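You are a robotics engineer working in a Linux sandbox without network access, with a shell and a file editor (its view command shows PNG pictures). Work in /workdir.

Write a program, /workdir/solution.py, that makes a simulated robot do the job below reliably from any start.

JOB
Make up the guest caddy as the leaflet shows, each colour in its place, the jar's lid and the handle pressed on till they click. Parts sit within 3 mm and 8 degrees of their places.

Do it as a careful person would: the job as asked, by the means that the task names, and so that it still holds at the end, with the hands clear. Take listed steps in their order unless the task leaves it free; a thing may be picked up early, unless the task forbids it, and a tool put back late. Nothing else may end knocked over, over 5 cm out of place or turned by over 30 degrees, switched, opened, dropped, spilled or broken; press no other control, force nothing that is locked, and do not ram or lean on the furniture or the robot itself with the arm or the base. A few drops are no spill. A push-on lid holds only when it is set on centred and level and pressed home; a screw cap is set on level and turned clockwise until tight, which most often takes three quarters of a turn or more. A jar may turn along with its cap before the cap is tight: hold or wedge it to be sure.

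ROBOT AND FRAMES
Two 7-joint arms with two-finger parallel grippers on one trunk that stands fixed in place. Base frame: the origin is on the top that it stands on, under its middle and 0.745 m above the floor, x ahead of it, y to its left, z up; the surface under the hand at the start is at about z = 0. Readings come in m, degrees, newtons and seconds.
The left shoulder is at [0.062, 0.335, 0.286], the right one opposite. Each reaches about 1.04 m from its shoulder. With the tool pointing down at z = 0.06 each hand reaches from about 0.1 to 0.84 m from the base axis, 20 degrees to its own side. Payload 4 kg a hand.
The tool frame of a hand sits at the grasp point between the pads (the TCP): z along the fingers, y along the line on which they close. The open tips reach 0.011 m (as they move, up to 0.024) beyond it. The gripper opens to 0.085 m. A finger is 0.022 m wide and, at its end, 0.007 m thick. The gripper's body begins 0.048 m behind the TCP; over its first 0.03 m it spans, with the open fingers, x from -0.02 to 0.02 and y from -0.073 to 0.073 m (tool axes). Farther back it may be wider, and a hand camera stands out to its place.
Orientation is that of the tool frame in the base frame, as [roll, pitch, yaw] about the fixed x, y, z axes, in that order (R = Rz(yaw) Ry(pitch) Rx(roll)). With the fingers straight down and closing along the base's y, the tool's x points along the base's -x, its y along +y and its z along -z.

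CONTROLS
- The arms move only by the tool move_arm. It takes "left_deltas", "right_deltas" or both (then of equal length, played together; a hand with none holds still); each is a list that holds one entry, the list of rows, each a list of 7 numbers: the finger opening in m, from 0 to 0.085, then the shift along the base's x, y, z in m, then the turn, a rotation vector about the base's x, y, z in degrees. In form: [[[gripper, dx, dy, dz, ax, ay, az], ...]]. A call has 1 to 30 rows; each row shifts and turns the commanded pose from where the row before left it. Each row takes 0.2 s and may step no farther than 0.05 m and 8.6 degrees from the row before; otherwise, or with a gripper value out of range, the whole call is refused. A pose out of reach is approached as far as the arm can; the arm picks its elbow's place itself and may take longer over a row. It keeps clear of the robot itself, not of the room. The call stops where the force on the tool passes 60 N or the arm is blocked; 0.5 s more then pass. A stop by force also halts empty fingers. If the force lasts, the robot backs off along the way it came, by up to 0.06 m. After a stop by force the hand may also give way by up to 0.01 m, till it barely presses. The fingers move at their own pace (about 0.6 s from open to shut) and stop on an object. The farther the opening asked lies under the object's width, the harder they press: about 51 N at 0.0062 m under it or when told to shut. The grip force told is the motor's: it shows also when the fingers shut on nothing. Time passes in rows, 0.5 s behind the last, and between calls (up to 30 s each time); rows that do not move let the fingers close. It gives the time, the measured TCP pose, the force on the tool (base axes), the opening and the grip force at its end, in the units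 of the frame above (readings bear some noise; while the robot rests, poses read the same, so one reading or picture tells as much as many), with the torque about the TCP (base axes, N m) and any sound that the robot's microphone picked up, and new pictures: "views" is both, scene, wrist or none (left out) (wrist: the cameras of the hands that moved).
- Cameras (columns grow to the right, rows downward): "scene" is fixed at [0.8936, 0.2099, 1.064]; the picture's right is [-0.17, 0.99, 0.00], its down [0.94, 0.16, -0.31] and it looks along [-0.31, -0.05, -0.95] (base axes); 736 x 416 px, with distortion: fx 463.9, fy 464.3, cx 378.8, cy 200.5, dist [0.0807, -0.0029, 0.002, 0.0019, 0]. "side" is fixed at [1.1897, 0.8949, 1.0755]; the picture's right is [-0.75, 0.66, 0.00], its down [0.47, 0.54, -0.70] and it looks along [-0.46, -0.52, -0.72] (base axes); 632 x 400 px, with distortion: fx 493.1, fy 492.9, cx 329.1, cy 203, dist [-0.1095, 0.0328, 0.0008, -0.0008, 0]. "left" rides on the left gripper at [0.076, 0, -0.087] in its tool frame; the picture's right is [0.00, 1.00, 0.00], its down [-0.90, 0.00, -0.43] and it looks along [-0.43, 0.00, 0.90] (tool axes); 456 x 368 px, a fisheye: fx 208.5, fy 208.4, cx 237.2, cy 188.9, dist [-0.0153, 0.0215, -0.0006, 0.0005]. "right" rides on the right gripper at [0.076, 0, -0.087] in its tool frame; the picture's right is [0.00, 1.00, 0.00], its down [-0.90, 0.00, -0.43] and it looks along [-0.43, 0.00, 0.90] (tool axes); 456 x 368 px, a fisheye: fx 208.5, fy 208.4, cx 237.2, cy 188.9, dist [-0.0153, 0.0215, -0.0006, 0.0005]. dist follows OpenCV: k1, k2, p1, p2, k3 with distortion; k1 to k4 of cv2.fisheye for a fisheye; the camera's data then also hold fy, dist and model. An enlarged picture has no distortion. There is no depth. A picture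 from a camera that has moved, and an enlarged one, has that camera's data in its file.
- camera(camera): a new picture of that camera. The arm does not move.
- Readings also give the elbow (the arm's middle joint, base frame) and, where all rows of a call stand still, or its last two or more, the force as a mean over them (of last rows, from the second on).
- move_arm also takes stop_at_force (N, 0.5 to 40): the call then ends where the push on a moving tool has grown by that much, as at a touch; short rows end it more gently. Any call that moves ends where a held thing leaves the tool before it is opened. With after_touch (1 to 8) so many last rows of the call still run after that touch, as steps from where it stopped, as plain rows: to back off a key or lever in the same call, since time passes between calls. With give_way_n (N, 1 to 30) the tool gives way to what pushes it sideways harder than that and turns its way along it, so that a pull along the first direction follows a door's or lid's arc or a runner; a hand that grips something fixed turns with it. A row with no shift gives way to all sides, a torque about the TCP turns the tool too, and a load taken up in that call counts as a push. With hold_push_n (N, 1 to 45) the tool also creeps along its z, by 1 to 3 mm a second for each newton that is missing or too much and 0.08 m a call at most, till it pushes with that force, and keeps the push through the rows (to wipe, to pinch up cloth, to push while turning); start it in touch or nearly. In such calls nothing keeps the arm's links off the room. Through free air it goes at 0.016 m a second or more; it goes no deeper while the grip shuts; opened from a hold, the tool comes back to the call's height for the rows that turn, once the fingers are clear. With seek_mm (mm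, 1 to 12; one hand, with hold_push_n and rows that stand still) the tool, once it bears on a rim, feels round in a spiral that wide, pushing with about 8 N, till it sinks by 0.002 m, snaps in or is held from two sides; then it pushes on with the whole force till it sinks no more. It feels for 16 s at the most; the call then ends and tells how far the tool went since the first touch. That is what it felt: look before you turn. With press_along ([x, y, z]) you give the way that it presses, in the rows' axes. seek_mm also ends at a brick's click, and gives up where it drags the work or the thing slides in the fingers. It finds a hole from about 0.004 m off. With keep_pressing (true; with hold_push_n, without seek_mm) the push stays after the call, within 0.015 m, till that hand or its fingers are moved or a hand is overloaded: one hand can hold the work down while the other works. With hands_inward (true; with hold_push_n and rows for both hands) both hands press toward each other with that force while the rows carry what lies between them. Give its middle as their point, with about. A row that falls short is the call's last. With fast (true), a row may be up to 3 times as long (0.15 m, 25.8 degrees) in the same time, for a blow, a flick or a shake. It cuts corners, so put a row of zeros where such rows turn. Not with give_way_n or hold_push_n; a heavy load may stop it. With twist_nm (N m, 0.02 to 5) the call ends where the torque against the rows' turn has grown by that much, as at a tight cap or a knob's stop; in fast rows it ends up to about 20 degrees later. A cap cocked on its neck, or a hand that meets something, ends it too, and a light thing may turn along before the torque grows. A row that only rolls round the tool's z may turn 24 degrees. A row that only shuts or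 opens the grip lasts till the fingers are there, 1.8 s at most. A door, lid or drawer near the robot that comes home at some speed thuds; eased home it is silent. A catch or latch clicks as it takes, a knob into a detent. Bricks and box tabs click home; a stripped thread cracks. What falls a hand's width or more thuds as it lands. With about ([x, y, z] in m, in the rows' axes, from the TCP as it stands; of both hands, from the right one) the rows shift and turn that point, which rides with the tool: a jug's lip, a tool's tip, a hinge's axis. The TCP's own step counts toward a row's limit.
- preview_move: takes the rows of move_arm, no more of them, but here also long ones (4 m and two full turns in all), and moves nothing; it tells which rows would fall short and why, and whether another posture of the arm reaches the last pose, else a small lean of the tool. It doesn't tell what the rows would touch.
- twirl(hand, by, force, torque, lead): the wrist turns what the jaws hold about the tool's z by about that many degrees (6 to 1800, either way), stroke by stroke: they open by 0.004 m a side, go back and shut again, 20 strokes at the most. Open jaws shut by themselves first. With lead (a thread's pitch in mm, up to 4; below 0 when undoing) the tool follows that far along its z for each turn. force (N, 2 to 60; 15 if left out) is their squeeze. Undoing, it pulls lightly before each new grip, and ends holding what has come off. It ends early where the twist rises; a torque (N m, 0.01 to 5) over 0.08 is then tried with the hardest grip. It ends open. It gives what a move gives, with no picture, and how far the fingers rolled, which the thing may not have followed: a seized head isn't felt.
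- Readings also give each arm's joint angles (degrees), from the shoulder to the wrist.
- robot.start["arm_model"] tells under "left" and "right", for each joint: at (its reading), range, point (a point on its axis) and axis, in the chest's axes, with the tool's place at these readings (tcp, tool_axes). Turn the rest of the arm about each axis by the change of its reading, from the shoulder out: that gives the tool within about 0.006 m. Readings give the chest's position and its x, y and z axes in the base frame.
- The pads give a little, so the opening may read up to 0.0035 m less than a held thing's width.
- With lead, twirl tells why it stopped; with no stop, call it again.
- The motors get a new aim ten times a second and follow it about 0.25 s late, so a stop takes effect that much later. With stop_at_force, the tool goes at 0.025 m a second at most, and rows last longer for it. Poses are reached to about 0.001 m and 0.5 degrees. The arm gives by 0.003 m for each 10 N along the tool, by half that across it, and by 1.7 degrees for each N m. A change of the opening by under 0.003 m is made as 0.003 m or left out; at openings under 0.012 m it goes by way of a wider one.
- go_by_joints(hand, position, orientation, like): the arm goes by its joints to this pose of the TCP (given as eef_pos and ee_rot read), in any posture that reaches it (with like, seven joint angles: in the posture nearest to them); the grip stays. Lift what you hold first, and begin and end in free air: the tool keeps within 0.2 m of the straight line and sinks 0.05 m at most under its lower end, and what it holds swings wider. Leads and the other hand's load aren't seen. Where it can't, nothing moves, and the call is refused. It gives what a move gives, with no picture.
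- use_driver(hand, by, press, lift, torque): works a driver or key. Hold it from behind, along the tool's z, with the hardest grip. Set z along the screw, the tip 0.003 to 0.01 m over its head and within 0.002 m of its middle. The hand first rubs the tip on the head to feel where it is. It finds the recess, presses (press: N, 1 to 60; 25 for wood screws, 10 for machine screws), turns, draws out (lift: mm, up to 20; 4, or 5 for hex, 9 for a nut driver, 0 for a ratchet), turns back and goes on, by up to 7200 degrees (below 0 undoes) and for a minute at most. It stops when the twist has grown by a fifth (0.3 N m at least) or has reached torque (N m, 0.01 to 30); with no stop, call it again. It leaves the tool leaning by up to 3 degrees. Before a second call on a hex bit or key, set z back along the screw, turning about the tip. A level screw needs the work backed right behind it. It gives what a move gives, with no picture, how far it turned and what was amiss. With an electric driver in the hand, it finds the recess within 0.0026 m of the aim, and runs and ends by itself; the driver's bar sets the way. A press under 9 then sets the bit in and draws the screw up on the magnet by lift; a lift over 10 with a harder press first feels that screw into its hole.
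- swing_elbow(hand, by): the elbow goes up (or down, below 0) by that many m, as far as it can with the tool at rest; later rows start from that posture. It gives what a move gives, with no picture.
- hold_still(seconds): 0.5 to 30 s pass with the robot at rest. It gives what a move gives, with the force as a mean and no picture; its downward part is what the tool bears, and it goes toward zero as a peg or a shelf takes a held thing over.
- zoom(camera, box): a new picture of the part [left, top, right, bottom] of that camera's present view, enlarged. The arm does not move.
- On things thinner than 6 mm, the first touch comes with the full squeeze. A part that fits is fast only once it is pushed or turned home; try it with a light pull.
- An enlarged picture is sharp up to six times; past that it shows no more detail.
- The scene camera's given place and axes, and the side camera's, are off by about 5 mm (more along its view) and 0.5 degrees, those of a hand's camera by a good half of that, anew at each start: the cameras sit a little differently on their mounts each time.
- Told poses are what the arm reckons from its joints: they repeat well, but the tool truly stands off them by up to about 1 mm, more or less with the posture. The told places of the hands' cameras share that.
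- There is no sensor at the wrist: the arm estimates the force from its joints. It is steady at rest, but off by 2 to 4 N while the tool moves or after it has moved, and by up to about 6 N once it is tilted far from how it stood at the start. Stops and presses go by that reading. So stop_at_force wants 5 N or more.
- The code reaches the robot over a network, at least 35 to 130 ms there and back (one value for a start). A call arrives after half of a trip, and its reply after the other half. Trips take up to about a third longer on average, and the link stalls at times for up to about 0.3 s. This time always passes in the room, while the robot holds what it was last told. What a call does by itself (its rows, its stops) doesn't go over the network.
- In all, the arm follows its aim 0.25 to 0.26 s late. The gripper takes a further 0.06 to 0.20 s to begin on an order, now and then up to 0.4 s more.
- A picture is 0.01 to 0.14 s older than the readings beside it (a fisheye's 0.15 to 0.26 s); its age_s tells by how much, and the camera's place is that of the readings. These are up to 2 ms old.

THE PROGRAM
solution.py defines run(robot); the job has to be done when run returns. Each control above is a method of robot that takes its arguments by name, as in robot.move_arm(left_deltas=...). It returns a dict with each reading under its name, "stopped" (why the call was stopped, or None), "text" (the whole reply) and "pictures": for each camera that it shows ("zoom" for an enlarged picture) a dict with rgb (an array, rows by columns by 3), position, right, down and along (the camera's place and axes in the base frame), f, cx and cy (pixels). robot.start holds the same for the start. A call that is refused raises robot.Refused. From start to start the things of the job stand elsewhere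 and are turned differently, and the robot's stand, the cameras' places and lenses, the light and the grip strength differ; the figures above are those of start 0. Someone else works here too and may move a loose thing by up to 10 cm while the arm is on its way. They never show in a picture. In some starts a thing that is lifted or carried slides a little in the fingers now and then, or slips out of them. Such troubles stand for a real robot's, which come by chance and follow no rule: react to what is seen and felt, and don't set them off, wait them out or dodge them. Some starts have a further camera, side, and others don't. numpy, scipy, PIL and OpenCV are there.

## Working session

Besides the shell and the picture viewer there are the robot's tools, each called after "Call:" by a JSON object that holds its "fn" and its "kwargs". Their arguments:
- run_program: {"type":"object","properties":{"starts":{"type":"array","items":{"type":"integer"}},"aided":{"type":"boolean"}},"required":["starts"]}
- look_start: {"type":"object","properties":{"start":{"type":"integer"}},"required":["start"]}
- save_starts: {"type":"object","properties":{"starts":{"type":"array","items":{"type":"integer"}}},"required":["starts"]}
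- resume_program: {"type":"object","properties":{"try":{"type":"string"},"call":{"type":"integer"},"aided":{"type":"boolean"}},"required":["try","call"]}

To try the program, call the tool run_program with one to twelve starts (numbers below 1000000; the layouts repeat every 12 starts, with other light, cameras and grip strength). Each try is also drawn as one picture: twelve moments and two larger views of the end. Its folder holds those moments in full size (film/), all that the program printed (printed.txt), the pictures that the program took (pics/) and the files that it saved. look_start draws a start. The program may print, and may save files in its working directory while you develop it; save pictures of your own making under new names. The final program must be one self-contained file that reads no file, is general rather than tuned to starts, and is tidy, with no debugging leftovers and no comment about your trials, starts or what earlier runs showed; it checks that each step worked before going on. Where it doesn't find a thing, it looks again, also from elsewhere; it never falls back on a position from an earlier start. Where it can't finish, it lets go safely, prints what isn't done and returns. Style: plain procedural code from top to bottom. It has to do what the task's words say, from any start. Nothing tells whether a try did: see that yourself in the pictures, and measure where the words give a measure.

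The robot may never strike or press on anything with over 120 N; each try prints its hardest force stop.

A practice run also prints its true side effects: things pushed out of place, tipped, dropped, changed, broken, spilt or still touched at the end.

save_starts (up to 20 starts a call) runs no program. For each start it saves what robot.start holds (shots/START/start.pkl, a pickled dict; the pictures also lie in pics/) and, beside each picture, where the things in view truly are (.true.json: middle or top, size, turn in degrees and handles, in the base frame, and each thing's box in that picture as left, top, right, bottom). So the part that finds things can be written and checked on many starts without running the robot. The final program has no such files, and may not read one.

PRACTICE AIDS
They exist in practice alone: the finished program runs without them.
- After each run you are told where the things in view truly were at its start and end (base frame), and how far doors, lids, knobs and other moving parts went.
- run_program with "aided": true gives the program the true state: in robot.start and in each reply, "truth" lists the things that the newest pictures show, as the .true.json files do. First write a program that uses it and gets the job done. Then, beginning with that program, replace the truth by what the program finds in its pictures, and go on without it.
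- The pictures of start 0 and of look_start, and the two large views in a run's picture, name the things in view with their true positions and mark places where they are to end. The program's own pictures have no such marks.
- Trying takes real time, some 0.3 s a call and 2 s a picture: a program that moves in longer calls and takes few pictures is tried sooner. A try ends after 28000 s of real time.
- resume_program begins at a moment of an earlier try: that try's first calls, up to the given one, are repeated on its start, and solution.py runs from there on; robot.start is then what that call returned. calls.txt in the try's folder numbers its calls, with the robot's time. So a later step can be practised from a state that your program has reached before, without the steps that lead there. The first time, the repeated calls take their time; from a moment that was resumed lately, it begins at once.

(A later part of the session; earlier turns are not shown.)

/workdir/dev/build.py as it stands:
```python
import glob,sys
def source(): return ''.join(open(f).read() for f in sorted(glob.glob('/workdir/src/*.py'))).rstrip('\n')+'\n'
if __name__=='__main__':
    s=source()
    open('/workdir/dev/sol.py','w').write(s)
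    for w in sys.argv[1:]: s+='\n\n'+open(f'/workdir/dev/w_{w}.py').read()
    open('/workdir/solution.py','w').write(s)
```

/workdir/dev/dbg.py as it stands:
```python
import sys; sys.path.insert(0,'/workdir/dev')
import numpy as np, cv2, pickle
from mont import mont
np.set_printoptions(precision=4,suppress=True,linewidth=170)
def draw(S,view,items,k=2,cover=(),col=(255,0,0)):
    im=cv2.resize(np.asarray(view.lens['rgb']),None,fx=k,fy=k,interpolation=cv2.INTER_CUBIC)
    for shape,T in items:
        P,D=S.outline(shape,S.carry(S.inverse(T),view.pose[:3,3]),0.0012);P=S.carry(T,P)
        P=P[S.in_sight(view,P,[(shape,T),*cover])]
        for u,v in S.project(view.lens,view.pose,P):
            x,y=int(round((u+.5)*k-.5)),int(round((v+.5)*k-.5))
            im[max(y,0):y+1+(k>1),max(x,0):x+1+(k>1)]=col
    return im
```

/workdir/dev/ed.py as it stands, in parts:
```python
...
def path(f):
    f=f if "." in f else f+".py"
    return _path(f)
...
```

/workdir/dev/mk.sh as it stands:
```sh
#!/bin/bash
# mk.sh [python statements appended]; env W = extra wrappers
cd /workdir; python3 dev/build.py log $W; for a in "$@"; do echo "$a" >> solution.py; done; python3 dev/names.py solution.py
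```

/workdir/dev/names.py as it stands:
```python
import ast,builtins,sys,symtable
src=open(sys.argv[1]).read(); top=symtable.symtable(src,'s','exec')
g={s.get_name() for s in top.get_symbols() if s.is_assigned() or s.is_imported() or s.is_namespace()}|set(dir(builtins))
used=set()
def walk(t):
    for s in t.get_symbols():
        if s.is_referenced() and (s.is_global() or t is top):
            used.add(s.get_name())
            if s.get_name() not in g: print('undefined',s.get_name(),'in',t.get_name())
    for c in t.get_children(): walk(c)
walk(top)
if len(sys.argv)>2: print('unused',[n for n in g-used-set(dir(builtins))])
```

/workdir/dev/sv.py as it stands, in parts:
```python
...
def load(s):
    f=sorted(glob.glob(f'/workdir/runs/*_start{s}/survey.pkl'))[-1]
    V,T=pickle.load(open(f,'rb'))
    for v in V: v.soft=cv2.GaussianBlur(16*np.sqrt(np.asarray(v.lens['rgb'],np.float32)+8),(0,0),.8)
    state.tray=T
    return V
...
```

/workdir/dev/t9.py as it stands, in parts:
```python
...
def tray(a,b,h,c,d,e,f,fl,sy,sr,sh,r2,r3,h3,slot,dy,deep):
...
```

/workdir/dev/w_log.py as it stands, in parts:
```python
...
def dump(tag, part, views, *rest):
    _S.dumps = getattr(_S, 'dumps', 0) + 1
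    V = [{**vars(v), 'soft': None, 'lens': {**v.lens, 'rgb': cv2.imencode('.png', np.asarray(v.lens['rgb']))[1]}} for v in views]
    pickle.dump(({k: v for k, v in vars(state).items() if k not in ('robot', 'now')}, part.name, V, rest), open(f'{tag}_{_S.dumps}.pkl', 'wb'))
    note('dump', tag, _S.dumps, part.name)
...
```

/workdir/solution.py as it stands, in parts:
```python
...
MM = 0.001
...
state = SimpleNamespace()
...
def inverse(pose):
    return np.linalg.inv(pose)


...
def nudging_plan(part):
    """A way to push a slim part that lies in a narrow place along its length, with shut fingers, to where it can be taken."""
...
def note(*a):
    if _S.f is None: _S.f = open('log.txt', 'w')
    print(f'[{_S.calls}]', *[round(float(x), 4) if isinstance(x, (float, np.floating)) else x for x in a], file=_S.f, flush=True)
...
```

Call:
{"fn": "run_program", "kwargs": {"starts": [1040,1041,1049], "aided": true}}

```text
start 1040: the program ran to its end; ended at 565 s after 309 calls; force stops 0; side effects: none; picture: runs/044_start1040/film.png
truly, at the start (base frame, m): long divider middle [0.668, 0.21, 0.029], turned 90.0 degrees; short divider middle [0.605, -0.045, 0.029], turned 90.0 degrees; short divider middle [0.605, 0.465, 0.029], turned 90.0 degrees; bottle block middle [0.437, 0.005, 0.034], turned 90.0 degrees; bottle block middle [0.437, 0.415, 0.034], turned 90.0 degrees; toothbrush block middle [0.457, -0.091, 0.034], turned -88.0 degrees; soap dish middle [0.522, -0.005, 0.034], turned 90.0 degrees; lavender soap middle [0.528, -0.18, 0.023], turned 149.0 degrees; travel shampoo bottle middle [0.687, -0.146, 0.054], turned -48.0 degrees; travel conditioner bottle middle [0.566, 0.595, 0.054], turned -85.0 degrees; travel body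 wash bottle middle [0.408, -0.153, 0.054], turned 125.0 degrees; travel lotion bottle middle [0.652, -0.095, 0.054], turned 178.0 degrees; travel toothbrush middle [0.428, 0.554, 0.076], turned 90.0 degrees; travel toothbrush middle [0.478, 0.602, 0.076], turned 90.0 degrees; bath cap carton middle [0.437, 0.502, 0.047], turned 90.0 degrees; nail kit carton middle [0.56, 0.429, 0.047], turned -179.0 degrees
truly, at the end (base frame, m): long divider middle [0.546, 0.209, 0.035], turned 90.0 degrees; short divider middle [0.546, 0.176, 0.035], turned 180.0 degrees; short divider middle [0.605, 0.465, 0.029], turned 90.0 degrees; bottle block middle [0.437, 0.005, 0.034], turned 90.0 degrees; bottle block middle [0.437, 0.415, 0.034], turned 90.0 degrees; toothbrush block middle [0.457, -0.091, 0.034], turned -88.0 degrees; soap dish middle [0.522, -0.005, 0.034], turned 90.0 degrees; lavender soap middle [0.528, -0.18, 0.023], turned 149.0 degrees; travel shampoo bottle middle [0.687, -0.146, 0.054], turned -48.0 degrees; travel conditioner bottle middle [0.566, 0.595, 0.054], turned -85.0 degrees; travel body wash bottle middle [0.408, -0.153, 0.054], turned 125.0 degrees; travel lotion bottle middle [0.652, -0.095, 0.054], turned 178.0 degrees; travel toothbrush middle [0.428, 0.554, 0.076], turned 90.0 degrees; travel toothbrush middle [0.478, 0.602, 0.076], turned 90.0 degrees; bath cap carton middle [0.437, 0.502, 0.047], turned 90.0 degrees; nail kit carton middle [0.56, 0.429, 0.047], turned -179.0 degrees
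Stopped: stop
Not done: right short divider, left bottle block, right bottle block, toothbrush block, soap dish, green bottle, yellow bottle, blue bottle, pink bottle, teal toothbrush, red toothbrush, jar, soap, jar's lid, orange carton, white carton, handle

start 1041: the program ran to its end; ended at 916 s after 508 calls; force stops 0; side effects: none; picture: runs/044_start1041/film.png
truly, at the start (base frame, m): long divider middle [0.668, 0.21, 0.029], turned 90.0 degrees; short divider middle [0.605, -0.045, 0.029], turned 90.0 degrees; short divider middle [0.605, 0.465, 0.029], turned 90.0 degrees; bottle block middle [0.437, 0.005, 0.034], turned 90.0 degrees; bottle block middle [0.437, 0.415, 0.034], turned 90.0 degrees; toothbrush block middle [0.46, -0.09, 0.034], turned -1.0 degrees; soap dish middle [0.522, -0.005, 0.034], turned 90.0 degrees; lavender soap middle [0.67, -0.085, 0.023], turned -88.0 degrees; travel shampoo bottle middle [0.513, -0.171, 0.054], turned 9.0 degrees; travel conditioner bottle middle [0.619, 0.601, 0.054], turned -84.0 degrees; travel body wash bottle middle [0.362, -0.166, 0.014], turned -88.0 degrees; travel lotion bottle middle [0.613, -0.147, 0.054], turned -30.0 degrees; travel toothbrush middle [0.428, 0.554, 0.076], turned 90.0 degrees; travel toothbrush middle [0.478, 0.602, 0.076], turned 90.0 degrees; bath cap carton middle [0.65, 0.538, 0.047], turned 171.0 degrees; nail kit carton middle [0.665, 0.388, 0.047], turned 92.0 degrees
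truly, at the end (base frame, m): long divider middle [0.545, 0.21, 0.035], turned 90.0 degrees; short divider middle [0.546, 0.177, 0.035], turned 0.0 degrees; short divider middle [0.605, 0.465, 0.029], turned 90.0 degrees; bottle block middle [0.437, 0.005, 0.034], turned 90.0 degrees; bottle block middle [0.437, 0.415, 0.034], turned 90.0 degrees; toothbrush block middle [0.455, 0.51, 0.034], turned -45.0 degrees; soap dish middle [0.537, 0.55, 0.034], turned 45.0 degrees; lavender soap middle [0.67, -0.085, 0.023], turned -88.0 degrees; travel shampoo bottle middle [0.513, -0.171, 0.054], turned 9.0 degrees; travel conditioner bottle middle [0.619, 0.601, 0.054], turned -84.0 degrees; travel body wash bottle middle [0.362, -0.166, 0.014], turned -88.0 degrees; travel lotion bottle middle [0.613, -0.147, 0.054], turned -30.0 degrees; travel toothbrush middle [0.428, 0.554, 0.076], turned 90.0 degrees; travel toothbrush middle [0.478, 0.602, 0.076], turned 90.0 degrees; bath cap carton middle [0.65, 0.538, 0.047], turned 171.0 degrees; nail kit carton middle [0.665, 0.388, 0.047], turned 92.0 degrees
Stopped: stop
Not done: right short divider, left bottle block, right bottle block, toothbrush block, soap dish, green bottle, yellow bottle, blue bottle, pink bottle, teal toothbrush, red toothbrush, jar, soap, jar's lid, orange carton, white carton, handle

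start 1049: the program ran to its end; ended at 703 s after 388 calls; force stops 0; side effects: none; picture: runs/044_start1049/film.png
truly, at the start (base frame, m): long divider middle [0.585, -0.076, 0.029], turned 45.0 degrees; short divider middle [0.361, -0.212, 0.029], turned 45.0 degrees; short divider middle [0.721, 0.148, 0.029], turned 45.0 degrees; bottle block middle [0.277, -0.058, 0.034], turned 45.0 degrees; bottle block middle [0.567, 0.232, 0.034], turned 45.0 degrees; toothbrush block middle [0.206, -0.129, 0.034], turned 45.0 degrees; soap dish middle [0.33, -0.125, 0.034], turned 45.0 degrees; lavender soap middle [0.4, -0.29, 0.023], turned -113.0 degrees; travel shampoo bottle middle [0.272, -0.254, 0.054], turned -49.0 degrees; travel conditioner bottle middle [0.702, 0.289, 0.054], turned 145.0 degrees; travel body wash bottle middle [0.195, -0.201, 0.054], turned -110.0 degrees; travel lotion bottle middle [0.329, -0.322, 0.054], turned 169.0 degrees; travel toothbrush middle [0.659, 0.337, 0.076], turned 45.0 degrees; travel toothbrush middle [0.728, 0.335, 0.076], turned 45.0 degrees; bath cap carton middle [0.629, 0.293, 0.047], turned 45.0 degrees; nail kit carton middle [0.621, 0.165, 0.047], turned 45.0 degrees
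truly, at the end (base frame, m): long divider middle [0.499, 0.01, 0.035], turned 45.0 degrees; short divider middle [0.476, -0.013, 0.035], turned -45.0 degrees; short divider middle [0.721, 0.149, 0.029], turned 45.0 degrees; bottle block middle [0.277, -0.058, 0.034], turned 45.0 degrees; bottle block middle [0.567, 0.232, 0.034], turned 45.0 degrees; toothbrush block middle [0.207, -0.129, 0.034], turned 45.0 degrees; soap dish middle [0.266, -0.183, 0.034], turned 45.0 degrees; lavender soap middle [0.4, -0.29, 0.023], turned -113.0 degrees; travel shampoo bottle middle [0.272, -0.254, 0.054], turned -49.0 degrees; travel conditioner bottle middle [0.702, 0.289, 0.054], turned 145.0 degrees; travel body wash bottle middle [0.195, -0.201, 0.054], turned -110.0 degrees; travel lotion bottle middle [0.329, -0.322, 0.054], turned 169.0 degrees; travel toothbrush middle [0.659, 0.337, 0.076], turned 45.0 degrees; travel toothbrush middle [0.728, 0.335, 0.076], turned 45.0 degrees; bath cap carton middle [0.629, 0.293, 0.047], turned 45.0 degrees; nail kit carton middle [0.621, 0.165, 0.047], turned 45.0 degrees
Stopped: stop
Not done: right short divider, left bottle block, right bottle block, toothbrush block, soap dish, green bottle, yellow bottle, blue bottle, pink bottle, teal toothbrush, red toothbrush, jar, soap, jar's lid, orange carton, white carton, handle
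```

```bash
cd /workdir; for d in runs/044_*; do echo "== $d"; grep -n "plan \|find_again\|nudg\|DROP\|FAILED\|TRUE" $d/log.txt | cut -c1-170 | head -30; done
```

```text
== runs/044_start1040
53:[74] plan long divider place left 0.006 0.019 14.9096
57:[94] DROP long divider
68:[102] find_again long divider 1.0 [122.92   0.25   0.09  -0.01  -0.35  -0.24]
69:[102]    TRUE long divider [121.82   0.69  17.  ] tilt 0 ('tilt', 0, 'miss', array([ 1. , -0.4,  0.1]))
70:[102] plan long divider place left 0.006 0.019 15.4233
99:[147] plan left short divider place left 0.006 0.019 13.4233
104:[168] DROP left short divider
116:[189] find_again left short divider 0.9396 [  36.1  -155.57   29.44  -14.68   86.19   36.92]
117:[189]    TRUE left short divider [  49.72 -146.14   30.8 ] tilt 82 ('tilt', 85, 'miss', array([ 0.7, -0.3, -0. ]))
118:[189] plan left short divider offer right 0.034 0.04 5.1735
126:[217] plan over ('rest', np.float64(13.461941769397196), array([-0.  ,  0.02,  0.04]))
151:[251] plan left short divider place left 0.006 0.019 13.4166
== runs/044_start1041
56:[78] plan long divider place left 0.006 0.019 14.9042
61:[97] DROP long divider
72:[105] find_again long divider 1.0 [123.34   0.42  -0.15   0.09  -0.35  -0.04]
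73:[105]    TRUE long divider [122.28   0.42  17.  ] tilt 0 ('tilt', 0, 'miss', array([ 1. , -0. , -0.1]))
74:[105] plan long divider place left 0.006 0.019 15.4246
104:[154] plan left short divider place left 0.006 0.019 14.1231
108:[174] DROP left short divider
124:[197] find_again left short divider 0.9225 [  57.18 -255.99   20.95    0.15 -122.62   -0.06]
125:[197]    TRUE left short divider [  41.96 -255.8    11.1 ] tilt 121 ('tilt', 123, 'miss', array([ 0.9, -0.2,  0.7]))
126:[197] plan left short divider salvage left 0.0076 0.0206 5.1309
143:[235] find_again left short divider 0.9842 [  47.73 -256.12    2.77  126.34    1.25 -127.07]
144:[235]    TRUE left short divider [  29.96 -255.79    3.1 ] tilt 90 ('tilt', 90, 'miss', array([ 0.8, -0.7, -0.2]))
145:[235] plan soap dish rest left 0.082 0.085 13.5166
156:[262] plan left short divider salvage left 0.0337 0.0467 0.2914
164:[292] plan left short divider offer right 0.034 0.047 9.3315
181:[335] find_again left short divider 0.9701 [   6.24 -259.36    3.1   124.11    0.34 -129.73]
182:[335]    TRUE left short divider [ -10.04 -259.75    3.09] tilt 90 ('tilt', 87, 'miss', array([-0.7,  0.2,  0.8]))
183:[335] plan toothbrush block rest left 0.058 0.071 10.1965
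195:[364] plan left short divider offer right 0.034 0.04 4.6846
213:[400] find_again left short divider 0.9774 [ -26.11 -221.02    3.87  127.26   -0.04 -126.62]
214:[400]    TRUE left short divider [ -43.   -221.72    3.1 ] tilt 90 ('tilt', 90, 'miss', array([-0.1,  0.6,  0.7]))
215:[400] plan left short divider offer right 0.034 0.047 9.8913
223:[423] plan over ('rest', np.float64(14.146389285173205), array([-0.  , -0.02,  0.04]))
248:[455] plan left short divider place left 0.006 0.019 14.1271
== runs/044_start1049
53:[73] plan long divider place right 0.006 0.019 15.3068
58:[92] DROP long divider
69:[100] find_again long divider 1.0 [124.6   -0.89   0.08  -0.12  -0.46   0.  ]
70:[100]    TRUE long divider [123.62   0.49  17.  ] tilt 0 ('tilt', 0, 'miss', array([-0.3, -1.5,  0.1]))
71:[100] plan long divider place right 0.006 0.019 15.8057
103:[152] plan left short divider place right 0.006 0.019 15.1474
108:[168] DROP left short divider
123:[189] find_again left short divider 0.9466 [  46.72 -171.09   30.1    43.75  -94.5    15.82]
124:[189]    TRUE left short divider [  32.63 -180.71   25.07] tilt 104 ('tilt', 104, 'miss', array([ 0.4, -0.6,  1. ]))
125:[189] plan left short divider offer left 0.034 0.047 9.0881
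150:[244] find_again left short divider 0.9206 [  67.23 -186.83   19.85  122.93   35.91 -118.85]
151:[244]    TRUE left short divider [  50.3  -192.74   20.06] tilt 95 ('tilt', 94, 'miss', array([ 0.8, -0.7, -1.4]))
152:[244] plan soap dish rest left 0.058 0.071 14.2124
164:[273] plan left short divider offer left 0.034 0.047 9.8669
172:[297] plan over ('rest', np.float64(14.403471959530927), array([0.  , 0.02, 0.04]))
197:[332] plan left short divider place right 0.006 0.019 15.1485
```

```bash
cd /workdir && cat dev/w_log.py && cat dev/final.py
```

```text
import sys, os, pickle, time, traceback
sys.path.insert(0, '/workdir/dev')
import dbg
cv2.setNumThreads(1)
np.set_printoptions(precision=2, suppress=True, linewidth=200)
_S = SimpleNamespace(calls=0, pics=0, f=None, t0=time.time(), part='')
def note(*a):
    if _S.f is None: _S.f = open('log.txt', 'w')
    print(f'[{_S.calls}]', *[round(float(x), 4) if isinstance(x, (float, np.floating)) else x for x in a], file=_S.f, flush=True)
_KNOWN = ('time', 'left', 'right', 'chest')
class _Proxy:
    def __init__(s, r): s.r = r; s.start = r.start; s.Refused = r.Refused
    def __getattr__(s, n):
        def call(**k):
            o = getattr(s.r, n)(**k); _S.calls += 1
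            if n not in ('zoom', 'camera', 'preview_move'):
                extra = [l for l in o['text'].split('\n') if not l.startswith(_KNOWN)]
                extra = [l.split('; the commanded')[0].replace('the force on the tool changed by as much as was asked', 'touch') for l in extra]
                if extra: note('  !', n, extra)
                for h in HANDS:
                    if getattr(state, 'tray', None) is not None:
                        e = np.array(o[h + '_elbow']); p = np.eye(4); p[:3, :3] = Rotation.from_euler('xyz', o[h + '_ee_rot'], degrees=True).as_matrix(); p[:3, 3] = o[h + '_eef_pos']
                        t = np.linspace(0, 1, 15)[:, None]; pts = np.vstack([SHOULDER[h] + t * (e - SHOULDER[h]), e + t * (wrist_of(p) - e)])
                        d = LEAFLET.query(carry(inverse(state.tray), pts))[0].min()
                        if d < .06: note('  arm near leaflet', h, d, o[h + '_joint angles'])
            return o
        return call
_fit = fit
def fit(shape, pose, views, doubt, axes=None, cover=()):
    T, s = _fit(shape, pose, views, doubt, axes, cover)
    chain = []; fr = sys._getframe(1)
    while fr and len(chain) < 8: chain.append(fr.f_code.co_name); fr = fr.f_back
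    chain = [c for c in chain if c not in ('judge', 'examine', 'look_closely', '<genexpr>', '<listcomp>', 'best_of')]
    if len(views) == 1 and chain[0] not in ('search', 'notice_moves', 'see_tray', 'true_hand_camera'):
        name = [k for k, v in SHAPES.items() if v is shape] or ['?']
        who = chain[0]
        os.makedirs('fits', exist_ok=True); _S.pics += 1
        me = SimpleNamespace(outline=outline, carry=carry, inverse=inverse, in_sight=in_sight, project=project)
        cv2.imwrite(f'fits/{_S.pics:03d}.jpg', dbg.draw(me, views[0], [(shape, T)], 1, cover)[:, :, ::-1])
        v = views[0]; pickle.dump((name[0], pose, {**vars(v), 'soft': None, 'lens': {**v.lens, 'rgb': cv2.imencode('.png', np.asarray(v.lens['rgb']))[1]}}, doubt, axes, cover, T), open(f'fits/{_S.pics:03d}.pkl', 'wb'))
        d = step_between(np.eye(4), inverse(axes) @ T @ inverse(pose) @ axes) if axes is not None else step_between(inverse(state.tray) @ pose, inverse(state.tray) @ T)
        note('   fit', _S.pics, who, name[0], round(s, 2), d / (MM, MM, MM, 1, 1, 1))
    return T, s
_step = do_step
def do_step(part):
    if not RESUME or state.parts.index(part) >= int(RESUME.split('state_')[1][:2]): pickle.dump({k: v for k, v in vars(state).items() if k not in ('robot', 'now')}, open(f'state_{state.parts.index(part):02d}_call{_S.calls}.pkl', 'wb'))
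    if RESUME and state.parts.index(part) < int(RESUME.split('state_')[1][:2]): return
    if ONLY and state.parts.index(part) not in ONLY: return
    if state.parts.index(part) >= STOP: raise Stuck('stop')
    note('STEP', part.name, 't', state.now['time'], 'real', round(time.time() - _S.t0))
    _step(part)
def dump(tag, part, views, *rest):
    _S.dumps = getattr(_S, 'dumps', 0) + 1
    V = [{**vars(v), 'soft': None, 'lens': {**v.lens, 'rgb': cv2.imencode('.png', np.asarray(v.lens['rgb']))[1]}} for v in views]
    pickle.dump(({k: v for k, v in vars(state).items() if k not in ('robot', 'now')}, part.name, V, rest), open(f'{tag}_{_S.dumps}.pkl', 'wb'))
    note('dump', tag, _S.dumps, part.name)
STOP = 99
ONLY = None
RESUME = None
_run = run
def run(robot):
    global survey
    if RESUME:
        saved = pickle.load(open(RESUME, 'rb'))
        first = pickle.load(open(os.path.dirname(RESUME) + '/first.pkl', 'rb'))
        now = dict(robot.start); p = _Proxy(robot); p.start = first; _S.calls = int(RESUME.split('call')[1][:-4]); pickle.dump(first, open('first.pkl', 'wb'))
        def survey():
            fresh = state.parts
            vars(state).update(saved); state.now = first | now
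            for a, b in zip(state.parts, fresh):
                a.place, a.colour = b.place, b.colour
                for k, v in vars(b).items(): vars(a).setdefault(k, v)
    else:
        p = _Proxy(robot); pickle.dump(dict(robot.start), open('first.pkl', 'wb'))
    try: _run(p)
    except Exception:
        note(traceback.format_exc()); raise
    finally: note('END real', round(time.time() - _S.t0))
import re, ast, sys
sys.path.insert(0,'/workdir/dev')
from build import source
s=''.join(l for l in source().splitlines(True) if not re.match(r'\s*(note|dump)\(',l))
s=re.sub(r'\n{4,}','\n\n\n',s)
ast.parse(s)
assert not re.search(r'\b(note|dump)\(',s)
open('/workdir/solution.py','w').write(s)
print(len(s.splitlines()),'lines; longest',max(map(len,s.splitlines())))
```

```bash
cd /workdir && cat > dev/w_nudge.py <<'EOF'
_np = next_plan
def next_plan(part):
    if getattr(part, 'nudged', 0) < 2:
        plan = nudging_plan(part)
        if plan:
            part.nudged = getattr(part, 'nudged', 0) + 1
            note('NUDGE', plan.hand, (inverse(state.tray) @ plan.tool)[:3, 3] / MM, state.tray[:3, :3].T @ plan.push / MM)
            return plan
    return _np(part)
EOF
cat dev/build.py; W="stress nudge" dev/mk.sh "RATE=0; FORCE={'left short divider':['travel']}; ONLY=[1]; STOP=2" && tail -12 solution.py
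```

```text
import glob,sys
def source(): return ''.join(open(f).read() for f in sorted(glob.glob('/workdir/src/*.py'))).rstrip('\n')+'\n'
if __name__=='__main__':
    s=source()
    open('/workdir/dev/sol.py','w').write(s)
    for w in sys.argv[1:]: s+='\n\n'+open(f'/workdir/dev/w_{w}.py').read()
    open('/workdir/solution.py','w').write(s)


_np = next_plan
def next_plan(part):
    if getattr(part, 'nudged', 0) < 2:
        plan = nudging_plan(part)
        if plan:
            part.nudged = getattr(part, 'nudged', 0) + 1
            note('NUDGE', plan.hand, (inverse(state.tray) @ plan.tool)[:3, 3] / MM, state.tray[:3, :3].T @ plan.push / MM)
            return plan
    return _np(part)
RATE=0; FORCE={'left short divider':['travel']}; ONLY=[1]; STOP=2
```

Call:
{"fn": "run_program", "kwargs": {"starts": [1040,1041,1049,1034,1043], "aided": true}}

```text
start 1040: the program ran to its end; ended at 678 s after 335 calls; force stops 0; side effects: none; picture: runs/045_start1040/film.png
truly, at the start (base frame, m): long divider middle [0.668, 0.21, 0.029], turned 90.0 degrees; short divider middle [0.605, -0.045, 0.029], turned 90.0 degrees; short divider middle [0.605, 0.465, 0.029], turned 90.0 degrees; bottle block middle [0.437, 0.005, 0.034], turned 90.0 degrees; bottle block middle [0.437, 0.415, 0.034], turned 90.0 degrees; toothbrush block middle [0.457, -0.091, 0.034], turned -88.0 degrees; soap dish middle [0.522, -0.005, 0.034], turned 90.0 degrees; lavender soap middle [0.528, -0.18, 0.023], turned 149.0 degrees; travel shampoo bottle middle [0.687, -0.146, 0.054], turned -48.0 degrees; travel conditioner bottle middle [0.566, 0.595, 0.054], turned -85.0 degrees; travel body wash bottle middle [0.408, -0.153, 0.054], turned 125.0 degrees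; travel lotion bottle middle [0.652, -0.095, 0.054], turned 178.0 degrees; travel toothbrush middle [0.428, 0.554, 0.076], turned 90.0 degrees; travel toothbrush middle [0.478, 0.602, 0.076], turned 90.0 degrees; bath cap carton middle [0.437, 0.502, 0.047], turned 90.0 degrees; nail kit carton middle [0.56, 0.429, 0.047], turned -179.0 degrees
truly, at the end (base frame, m): long divider middle [0.668, 0.21, 0.029], turned 90.0 degrees; short divider middle [0.545, 0.177, 0.035], turned 180.0 degrees; short divider middle [0.605, 0.465, 0.029], turned 90.0 degrees; bottle block middle [0.437, 0.005, 0.034], turned 90.0 degrees; bottle block middle [0.437, 0.415, 0.034], turned 90.0 degrees; toothbrush block middle [0.457, -0.091, 0.034], turned -88.0 degrees; soap dish middle [0.522, -0.005, 0.034], turned 90.0 degrees; lavender soap middle [0.528, -0.18, 0.023], turned 149.0 degrees; travel shampoo bottle middle [0.687, -0.146, 0.054], turned -48.0 degrees; travel conditioner bottle middle [0.566, 0.595, 0.054], turned -85.0 degrees; travel body wash bottle middle [0.408, -0.153, 0.054], turned 125.0 degrees; travel lotion bottle middle [0.652, -0.095, 0.054], turned 178.0 degrees; travel toothbrush middle [0.428, 0.554, 0.076], turned 90.0 degrees; travel toothbrush middle [0.478, 0.602, 0.076], turned 90.0 degrees; bath cap carton middle [0.437, 0.502, 0.047], turned 90.0 degrees; nail kit carton middle [0.56, 0.429, 0.047], turned -179.0 degrees

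start 1041: the program ran to its end; ended at 447 s after 227 calls; force stops 0; side effects: none; picture: runs/045_start1041/film.png
truly, at the start (base frame, m): long divider middle [0.668, 0.21, 0.029], turned 90.0 degrees; short divider middle [0.605, -0.045, 0.029], turned 90.0 degrees; short divider middle [0.605, 0.465, 0.029], turned 90.0 degrees; bottle block middle [0.437, 0.005, 0.034], turned 90.0 degrees; bottle block middle [0.437, 0.415, 0.034], turned 90.0 degrees; toothbrush block middle [0.46, -0.09, 0.034], turned -1.0 degrees; soap dish middle [0.522, -0.005, 0.034], turned 90.0 degrees; lavender soap middle [0.67, -0.085, 0.023], turned -88.0 degrees; travel shampoo bottle middle [0.513, -0.171, 0.054], turned 9.0 degrees; travel conditioner bottle middle [0.619, 0.601, 0.054], turned -84.0 degrees; travel body wash bottle middle [0.362, -0.166, 0.014], turned -88.0 degrees; travel lotion bottle middle [0.613, -0.147, 0.054], turned -30.0 degrees; travel toothbrush middle [0.428, 0.554, 0.076], turned 90.0 degrees; travel toothbrush middle [0.478, 0.602, 0.076], turned 90.0 degrees; bath cap carton middle [0.65, 0.538, 0.047], turned 171.0 degrees; nail kit carton middle [0.665, 0.388, 0.047], turned 92.0 degrees
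truly, at the end (base frame, m): long divider middle [0.668, 0.21, 0.029], turned 90.0 degrees; short divider middle [0.546, 0.177, 0.035], turned 0.0 degrees; short divider middle [0.605, 0.465, 0.029], turned 90.0 degrees; bottle block middle [0.437, 0.005, 0.034], turned 90.0 degrees; bottle block middle [0.437, 0.415, 0.034], turned 90.0 degrees; toothbrush block middle [0.46, -0.09, 0.034], turned -1.0 degrees; soap dish middle [0.521, -0.005, 0.034], turned 91.0 degrees; lavender soap middle [0.67, -0.085, 0.023], turned -88.0 degrees; travel shampoo bottle middle [0.513, -0.171, 0.054], turned 9.0 degrees; travel conditioner bottle middle [0.619, 0.601, 0.054], turned -84.0 degrees; travel body wash bottle middle [0.362, -0.166, 0.014], turned -88.0 degrees; travel lotion bottle middle [0.613, -0.147, 0.054], turned -30.0 degrees; travel toothbrush middle [0.428, 0.554, 0.076], turned 90.0 degrees; travel toothbrush middle [0.478, 0.602, 0.076], turned 90.0 degrees; bath cap carton middle [0.65, 0.538, 0.047], turned 171.0 degrees; nail kit carton middle [0.665, 0.388, 0.047], turned 92.0 degrees

start 1049: the program ran to its end; ended at 364 s after 177 calls; force stops 0; side effects: none; picture: runs/045_start1049/film.png
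truly, at the start (base frame, m): long divider middle [0.585, -0.076, 0.029], turned 45.0 degrees; short divider middle [0.361, -0.212, 0.029], turned 45.0 degrees; short divider middle [0.721, 0.148, 0.029], turned 45.0 degrees; bottle block middle [0.277, -0.058, 0.034], turned 45.0 degrees; bottle block middle [0.567, 0.232, 0.034], turned 45.0 degrees; toothbrush block middle [0.206, -0.129, 0.034], turned 45.0 degrees; soap dish middle [0.33, -0.125, 0.034], turned 45.0 degrees; lavender soap middle [0.4, -0.29, 0.023], turned -113.0 degrees; travel shampoo bottle middle [0.272, -0.254, 0.054], turned -49.0 degrees; travel conditioner bottle middle [0.702, 0.289, 0.054], turned 145.0 degrees; travel body wash bottle middle [0.195, -0.201, 0.054], turned -110.0 degrees; travel lotion bottle middle [0.329, -0.322, 0.054], turned 169.0 degrees; travel toothbrush middle [0.659, 0.337, 0.076], turned 45.0 degrees; travel toothbrush middle [0.728, 0.335, 0.076], turned 45.0 degrees; bath cap carton middle [0.629, 0.293, 0.047], turned 45.0 degrees; nail kit carton middle [0.621, 0.165, 0.047], turned 45.0 degrees
truly, at the end (base frame, m): long divider middle [0.586, -0.076, 0.029], turned 45.0 degrees; short divider middle [0.475, -0.012, 0.035], turned -45.0 degrees; short divider middle [0.721, 0.148, 0.029], turned 45.0 degrees; bottle block middle [0.277, -0.058, 0.034], turned 45.0 degrees; bottle block middle [0.567, 0.232, 0.034], turned 45.0 degrees; toothbrush block middle [0.207, -0.129, 0.034], turned 45.0 degrees; soap dish middle [0.33, -0.125, 0.034], turned 45.0 degrees; lavender soap middle [0.4, -0.29, 0.023], turned -113.0 degrees; travel shampoo bottle middle [0.272, -0.254, 0.054], turned -49.0 degrees; travel conditioner bottle middle [0.702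, 0.289, 0.054], turned 145.0 degrees; travel body wash bottle middle [0.195, -0.201, 0.054], turned -110.0 degrees; travel lotion bottle middle [0.329, -0.322, 0.054], turned 169.0 degrees; travel toothbrush middle [0.659, 0.337, 0.076], turned 45.0 degrees; travel toothbrush middle [0.728, 0.335, 0.076], turned 45.0 degrees; bath cap carton middle [0.629, 0.293, 0.047], turned 45.0 degrees; nail kit carton middle [0.621, 0.165, 0.047], turned 45.0 degrees

start 1034: the program ran to its end; ended at 461 s after 223 calls; force stops 0; side effects: none; picture: runs/045_start1034/film.png
truly, at the start (base frame, m): long divider middle [0.55, -0.041, 0.029], turned 45.0 degrees; short divider middle [0.325, -0.177, 0.029], turned 45.0 degrees; short divider middle [0.686, 0.184, 0.029], turned 45.0 degrees; bottle block middle [0.242, -0.023, 0.034], turned 45.0 degrees; bottle block middle [0.572, 0.325, 0.034], turned 59.0 degrees; toothbrush block middle [0.171, -0.093, 0.034], turned 45.0 degrees; soap dish middle [0.295, -0.09, 0.034], turned 45.0 degrees; lavender soap middle [0.356, -0.235, 0.023], turned 93.0 degrees; travel shampoo bottle middle [0.316, -0.298, 0.054], turned 28.0 degrees; travel conditioner bottle middle [0.771, 0.259, 0.054], turned -121.0 degrees; travel body wash bottle middle [0.188, -0.163, 0.054], turned 76.0 degrees; travel lotion bottle middle [0.267, -0.177, 0.054], turned -179.0 degrees; travel toothbrush middle [0.624, 0.372, 0.076], turned 45.0 degrees; travel toothbrush middle [0.693, 0.371, 0.076], turned 45.0 degrees; bath cap carton middle [0.784, 0.175, 0.047], turned -132.0 degrees; nail kit carton middle [0.585, 0.201, 0.047], turned 45.0 degrees
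truly, at the end (base frame, m): long divider middle [0.55, -0.041, 0.029], turned 45.0 degrees; short divider middle [0.439, 0.022, 0.035], turned -45.0 degrees; short divider middle [0.686, 0.184, 0.029], turned 45.0 degrees; bottle block middle [0.242, -0.023, 0.034], turned 45.0 degrees; bottle block middle [0.572, 0.325, 0.034], turned 59.0 degrees; toothbrush block middle [0.171, -0.093, 0.034], turned 45.0 degrees; soap dish middle [0.295, -0.09, 0.034], turned 45.0 degrees; lavender soap middle [0.356, -0.235, 0.023], turned 93.0 degrees; travel shampoo bottle middle [0.316, -0.298, 0.054], turned 28.0 degrees; travel conditioner bottle middle [0.771, 0.259, 0.054], turned -121.0 degrees; travel body wash bottle middle [0.188, -0.163, 0.054], turned 76.0 degrees; travel lotion bottle middle [0.267, -0.177, 0.054], turned -179.0 degrees; travel toothbrush middle [0.624, 0.372, 0.076], turned 45.0 degrees; travel toothbrush middle [0.693, 0.37, 0.076], turned 45.0 degrees; bath cap carton middle [0.784, 0.175, 0.047], turned -132.0 degrees; nail kit carton middle [0.585, 0.201, 0.047], turned 45.0 degrees

start 1043: the program ran to its end; ended at 369 s after 188 calls; force stops 0; side effects: none; picture: runs/045_start1043/film.png
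truly, at the start (base frame, m): long divider middle [0.668, 0.21, 0.029], turned 90.0 degrees; short divider middle [0.605, -0.045, 0.029], turned 90.0 degrees; short divider middle [0.605, 0.465, 0.029], turned 90.0 degrees; bottle block middle [0.437, 0.005, 0.034], turned 90.0 degrees; bottle block middle [0.437, 0.415, 0.034], turned 90.0 degrees; toothbrush block middle [0.468, -0.095, 0.034], turned -133.0 degrees; soap dish middle [0.545, -0.011, 0.034], turned -4.0 degrees; lavender soap middle [0.657, -0.084, 0.023], turned 140.0 degrees; travel shampoo bottle middle [0.604, -0.174, 0.054], turned -52.0 degrees; travel conditioner bottle middle [0.557, 0.554, 0.054], turned -123.0 degrees; travel body wash bottle middle [0.416, -0.168, 0.054], turned 64.0 degrees; travel lotion bottle middle [0.511, -0.177, 0.054], turned -43.0 degrees; travel toothbrush middle [0.428, 0.554, 0.076], turned 90.0 degrees; travel toothbrush middle [0.478, 0.602, 0.076], turned 90.0 degrees; bath cap carton middle [0.437, 0.502, 0.047], turned 90.0 degrees; nail kit carton middle [0.522, 0.406, 0.047], turned 90.0 degrees
truly, at the end (base frame, m): long divider middle [0.668, 0.21, 0.029], turned 90.0 degrees; short divider middle [0.546, 0.177, 0.035], turned 0.0 degrees; short divider middle [0.605, 0.465, 0.029], turned 90.0 degrees; bottle block middle [0.437, 0.005, 0.034], turned 90.0 degrees; bottle block middle [0.437, 0.415, 0.034], turned 90.0 degrees; toothbrush block middle [0.468, -0.095, 0.034], turned -133.0 degrees; soap dish middle [0.545, -0.011, 0.034], turned -4.0 degrees; lavender soap middle [0.657, -0.084, 0.023], turned 140.0 degrees; travel shampoo bottle middle [0.604, -0.174, 0.054], turned -52.0 degrees; travel conditioner bottle middle [0.557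, 0.554, 0.054], turned -123.0 degrees; travel body wash bottle middle [0.416, -0.168, 0.054], turned 64.0 degrees; travel lotion bottle middle [0.511, -0.177, 0.054], turned -43.0 degrees; travel toothbrush middle [0.428, 0.554, 0.076], turned 90.0 degrees; travel toothbrush middle [0.478, 0.602, 0.076], turned 90.0 degrees; bath cap carton middle [0.437, 0.502, 0.047], turned 90.0 degrees; nail kit carton middle [0.522, 0.406, 0.047], turned 90.0 degrees
```

```bash
cd /workdir; for d in runs/045_*; do echo "== $d"; grep -n "plan \|find_again\|NUDGE\|DROP\|FAILED\|TRUE" $d/log.txt | cut -c1-170 | head -24; done
```

```text
== runs/045_start1034
53:[73] plan left short divider place right 0.006 0.019 13.6693
58:[94] DROP left short divider
68:[111] find_again left short divider 0.9649 [  24.08 -115.17   34.73  -94.04   49.27   93.99]
69:[111]    TRUE left short divider [  14.38 -101.09   35.  ] tilt 90 ('tilt', 90, 'miss', array([-0.1, -0.1, -0.3]))
70:[111] plan left short divider offer right 0.034 0.047 6.7137
77:[131] plan over ('rest', np.float64(13.120582630509961), array([-0.  , -0.03,  0.04]))
102:[165] plan left short divider place left 0.006 0.019 13.3772
== runs/045_start1040
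53:[74] plan left short divider place left 0.006 0.019 12.9197
58:[93] DROP left short divider
71:[115] find_again left short divider 0.9674 [  30.42 -141.11   28.1    63.3   -72.98   32.94]
72:[115]    TRUE left short divider [  21.69 -155.28   27.  ] tilt 96 ('tilt', 95, 'miss', array([ 1. , -0.9, -0.3]))
73:[115] plan left short divider offer right 0.034 0.047 7.74
83:[140] plan over ('rest', np.float64(14.459006050755605), array([ 0.  , -0.02,  0.04]))
95:[144] plan over ('rest', np.float64(14.459006050755605), array([ 0.  , -0.02,  0.04]))
107:[147] plan over ('rest', np.float64(14.459006050755605), array([ 0.  , -0.02,  0.04]))
119:[150] plan over ('rest', np.float64(14.459006050755605), array([ 0.  , -0.02,  0.04]))
144:[182] find_again left short divider 0.9785 [ -14.7  -374.37   24.53  -87.58   76.07   88.35]
145:[182]    TRUE left short divider [ -20.38 -358.27   22.  ] tilt 101 ('tilt', 99, 'miss', array([-0.6, -0.5, -0.1]))
146:[182] plan left short divider offer right 0.034 0.047 9.5372
153:[207] plan over ('rest', np.float64(14.022419278474164), array([-0.  , -0.02,  0.04]))
190:[279] plan left short divider place left 0.006 0.019 14.4098
== runs/045_start1041
56:[76] plan left short divider place left 0.006 0.019 13.6225
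60:[94] DROP left short divider
72:[114] find_again left short divider 0.9587 [  50.57 -223.45    2.89    7.11  -88.54    6.88]
73:[114]    TRUE left short divider [  32.76 -225.56    3.  ] tilt 90 ('tilt', 89, 'miss', array([ 1. , -0.5,  0.3]))
74:[114] plan left short divider offer right 0.034 0.047 6.2599
83:[141] plan over ('rest', np.float64(13.142756345716258), array([0.  , 0.02, 0.04]))
107:[173] plan left short divider place left 0.006 0.019 14.4241
== runs/045_start1043
53:[74] plan left short divider place right 0.006 0.012 12.5648
57:[94] DROP left short divider
76:[117] find_again left short divider 1.0128 [  25.69 -120.41   31.94   -0.31    0.1   126.97]
77:[117]    TRUE left short divider [  25.07 -121.3    49.  ] tilt 0 ('tilt', 0, 'miss', array([ 0.6,  0.9, -0.1]))
78:[117] plan left short divider place left 0.006 0.019 15.0038
== runs/045_start1049
53:[73] plan left short divider place right 0.006 0.019 14.6685
58:[90] DROP left short divider
82:[117] find_again left short divider 0.9741 [ 41.01 -35.43  23.78  11.72 -13.17 -84.27]
83:[117]    TRUE left short divider [ 35.96 -34.85  40.  ] tilt 16 ('tilt', 16, 'miss', array([-0.1, -0.6,  0.1]))
84:[117] plan left short divider place right 0.006 0.019 15.585
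```

```bash
cd /workdir && cat dev/res.sh; for s in 1034 1038 1036; do d=runs/041_start$s; echo == $d; ls $d | tr '\n' ' '; echo; grep -n "plan \|find_again\|DROP\|FAILED\|TRUE" $d/log.txt | cut -c1-170 | tail -8; tail -2 $d/calls.txt | cut -c1-150; done; cat dev/t33.py
```

```text
#!/bin/bash
# res.sh RUN K [statements]
f=$(ls /workdir/runs/$1/state_$(printf %02d $2)_* | head -1); echo $f; shift; shift; W="drop $W" /workdir/dev/mk.sh "RESUME='$f'" "$@"
== runs/041_start1034
calls.txt failed_00.pkl film film.png first.pkl fits log.txt pics printed.txt round_1.pkl solution.py state_00_call74.pkl 
53:[74] plan long divider place right 0.006 0.019 15.3159
57:[94] DROP long divider
75:[116] find_again long divider 0.9672 [109.63  -1.39   2.38   0.14 -71.68   0.1 ]
76:[116]    TRUE long divider [92.3  -0.58  7.  ] tilt 76 ('tilt', 72, 'miss', array([ 0.2, -1.4,  0.7]))
77:[116] FAILED long divider there is no way to take the long divider
117 277.7 s move_arm
118 281.1 s move_arm
== runs/041_start1038
calls.txt failed_00.pkl film film.png first.pkl fits log.txt pics printed.txt round_1.pkl solution.py state_00_call77.pkl 
56:[77] plan long divider place right 0.006 0.019 15.3151
80:[117] find_again long divider 0.945 [ 80.09  -1.26  10.98 140.64   0.23 112.05]
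81:[117]    TRUE long divider [97.23 -2.51  6.  ] tilt 103 ('tilt', 103, 'miss', array([0.5, 1.3, 1.2]))
82:[117] FAILED long divider there is no way to take the long divider
118 274.1 s move_arm
119 277.7 s move_arm
== runs/041_start1036
calls.txt failed_01.pkl film film.png first.pkl fits log.txt pics printed.txt round_1.pkl round_2.pkl solution.py state_00_call75.pkl state_01_call124.pkl 
136:[200] plan over ('rest', np.float64(13.476646134358191), array([-0.  ,  0.02,  0.04]))
148:[203] plan over ('rest', np.float64(13.476646134358191), array([-0.  ,  0.02,  0.04]))
180:[242] find_again left short divider 0.9519 [-114.95 -106.96   26.6   122.56   42.31  124.83]
181:[242]    TRUE left short divider [ -99.53 -101.65   26.17] tilt 93 ('tilt', 92, 'miss', array([ 0.6,  0.2, -0.2]))
182:[242] plan handle place left 0.018 0.031 15.7267
188:[249] plan handle place left 0.018 0.031 15.725
200:[279] plan left short divider rest left 0.034 0.04 7.9269
210:[306] FAILED left short divider there is no way to take the left short divider
309 607.9 s move_arm
310 609.5 s swing_elbow
from t18 import *
for a in sys.argv[1:]:
    part=load_failed(a); t=time.time(); pl=next_plan(part)
    print(a,round(time.time()-t),pl and (pl.part.name,pl.purpose,pl.hand,tp(pl.goal),pl.purpose=='nudge' and tp(pl.tool)))
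```

```bash
cd /workdir/dev && timeout 550 python3 t33.py 041_start1034:0 041_start1038:0 041_start1036:1 042_start1040:0 042_start1041:0 042_start1049:1 2>&1 | tail; cat w_drop.py | head -20
```

```text
041_start1034:0 5 ('long divider', 'nudge', 'left', array([109.42,  78.61,   2.38,   0.14, -71.68,   0.1 ]), array([  93.86, -142.83,   26.83, -127.44,  127.11,    0.  ]))
041_start1038:0 7 ('long divider', 'nudge', 'left', array([ 80.09, -81.26,  10.98, 140.64,   0.23, 112.05]), array([ 96.65, 140.12,  25.89, 127.28, 127.28,  -0.  ]))
041_start1036:1 2 None
042_start1040:0 5 ('long divider', 'nudge', 'left', array([ 123.53,   80.31,   15.03,   -0.12, -109.75,    0.43]), array([  98.53, -141.2 ,   25.87, -127.42,  127.14,    0.  ]))
042_start1041:0 2 None
042_start1049:1 5 ('soap dish', 'rest', 'left', array([ -30. , -280. ,   -0.3,    0. ,    0. ,   -0. ]), False)
DROPS = {}
_put = put
def put(plan):
    part = plan.part
    d = DROPS.pop(part.name, None)
    if not d: return _put(plan)
    hand = part.hand
    poses = [state.tray @ frame(d[0] * MM, d[1] * MM, d[2] * MM, d[3]) @ turned(1, s * d[4]) for s in (1, -1)]
    tools = [pose @ t @ inverse(part.in_hand) for pose in poses for t in symmetries('bottle' if part.kind == 'brush' else part.kind)]
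    tool = min(tools, key=lambda t: abs(wrist_turn(hand, t) + 180) + 1000 * (not reaches(hand, t)) + 1000 * stretch(hand, t))
    travel(hand, tool); note('DROP', part.name)
    if part.hand and feels(hand, part): set_opening(hand, part.width + .03); pause(hand)
    still_held(part)
```

```bash
cd /workdir && python3 - <<'EOF'
import pickle,sys
sys.path.insert(0,'dev')
for run,call in (('041_start1034',116),('041_start1038',117),('042_start1040',114)):
    s=pickle.load(open(f'runs/{run}/failed_00.pkl','rb'))
    p=s['parts'][0]; p.gave_up=0; p.sure=False
    pickle.dump(s,open(f'runs/{run}/state_00_call{call}.pkl','wb'))
    print(run,s['working'])
EOF
sed -n 113,119p runs/041_start1034/calls.txt; W=stress dev/mk.sh "RESUME='/workdir/runs/041_start1034/state_00_call116.pkl'; RATE=0; STOP=1"
```

```text
041_start1034 right
041_start1038 right
042_start1040 left
113 245.7 s move_arm
114 247.4 s swing_elbow
115 248.4 s move_arm
116 248.5 s zoom
117 277.7 s move_arm
118 281.1 s move_arm
```

Call:
{"fn": "resume_program", "kwargs": {"try": "041_start1034", "call": 116, "aided": true}}

```text
start 1034: the program ran to its end; ended at 675 s after 223 calls; force stops 0; side effects: none; picture: runs/046_start1034/film.png
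truly, at the start (base frame, m): long divider middle [0.55, -0.041, 0.029], turned 45.0 degrees; short divider middle [0.325, -0.177, 0.029], turned 45.0 degrees; short divider middle [0.686, 0.184, 0.029], turned 45.0 degrees; bottle block middle [0.242, -0.023, 0.034], turned 45.0 degrees; bottle block middle [0.572, 0.325, 0.034], turned 59.0 degrees; toothbrush block middle [0.171, -0.093, 0.034], turned 45.0 degrees; soap dish middle [0.295, -0.09, 0.034], turned 45.0 degrees; lavender soap middle [0.356, -0.235, 0.023], turned 93.0 degrees; travel shampoo bottle middle [0.316, -0.298, 0.054], turned 28.0 degrees; travel conditioner bottle middle [0.771, 0.259, 0.054], turned -121.0 degrees; travel body wash bottle middle [0.188, -0.163, 0.054], turned 76.0 degrees; travel lotion bottle middle [0.267, -0.177, 0.054], turned -179.0 degrees; travel toothbrush middle [0.624, 0.372, 0.076], turned 45.0 degrees; travel toothbrush middle [0.693, 0.371, 0.076], turned 45.0 degrees; bath cap carton middle [0.784, 0.175, 0.047], turned -132.0 degrees; nail kit carton middle [0.585, 0.201, 0.047], turned 45.0 degrees
truly, at the end (base frame, m): long divider middle [0.463, 0.045, 0.035], turned -135.0 degrees; short divider middle [0.325, -0.177, 0.029], turned 45.0 degrees; short divider middle [0.686, 0.184, 0.029], turned 45.0 degrees; bottle block middle [0.242, -0.023, 0.034], turned 45.0 degrees; bottle block middle [0.572, 0.325, 0.034], turned 59.0 degrees; toothbrush block middle [0.171, -0.093, 0.034], turned 45.0 degrees; soap dish middle [0.295, -0.09, 0.034], turned 45.0 degrees; lavender soap middle [0.356, -0.235, 0.023], turned 93.0 degrees; travel shampoo bottle middle [0.316, -0.298, 0.054], turned 28.0 degrees; travel conditioner bottle middle [0.771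, 0.259, 0.054], turned -121.0 degrees; travel body wash bottle middle [0.188, -0.163, 0.054], turned 76.0 degrees; travel lotion bottle middle [0.267, -0.178, 0.054], turned -179.0 degrees; travel toothbrush middle [0.624, 0.372, 0.076], turned 45.0 degrees; travel toothbrush middle [0.693, 0.37, 0.076], turned 45.0 degrees; bath cap carton middle [0.784, 0.175, 0.047], turned -132.0 degrees; nail kit carton middle [0.586, 0.201, 0.047], turned 45.0 degrees
Stopped: stop
Not done: left short divider, right short divider, left bottle block, right bottle block, toothbrush block, soap dish, green bottle, yellow bottle, blue bottle, pink bottle, teal toothbrush, red toothbrush, jar, soap, jar's lid, orange carton, white carton, handle
```

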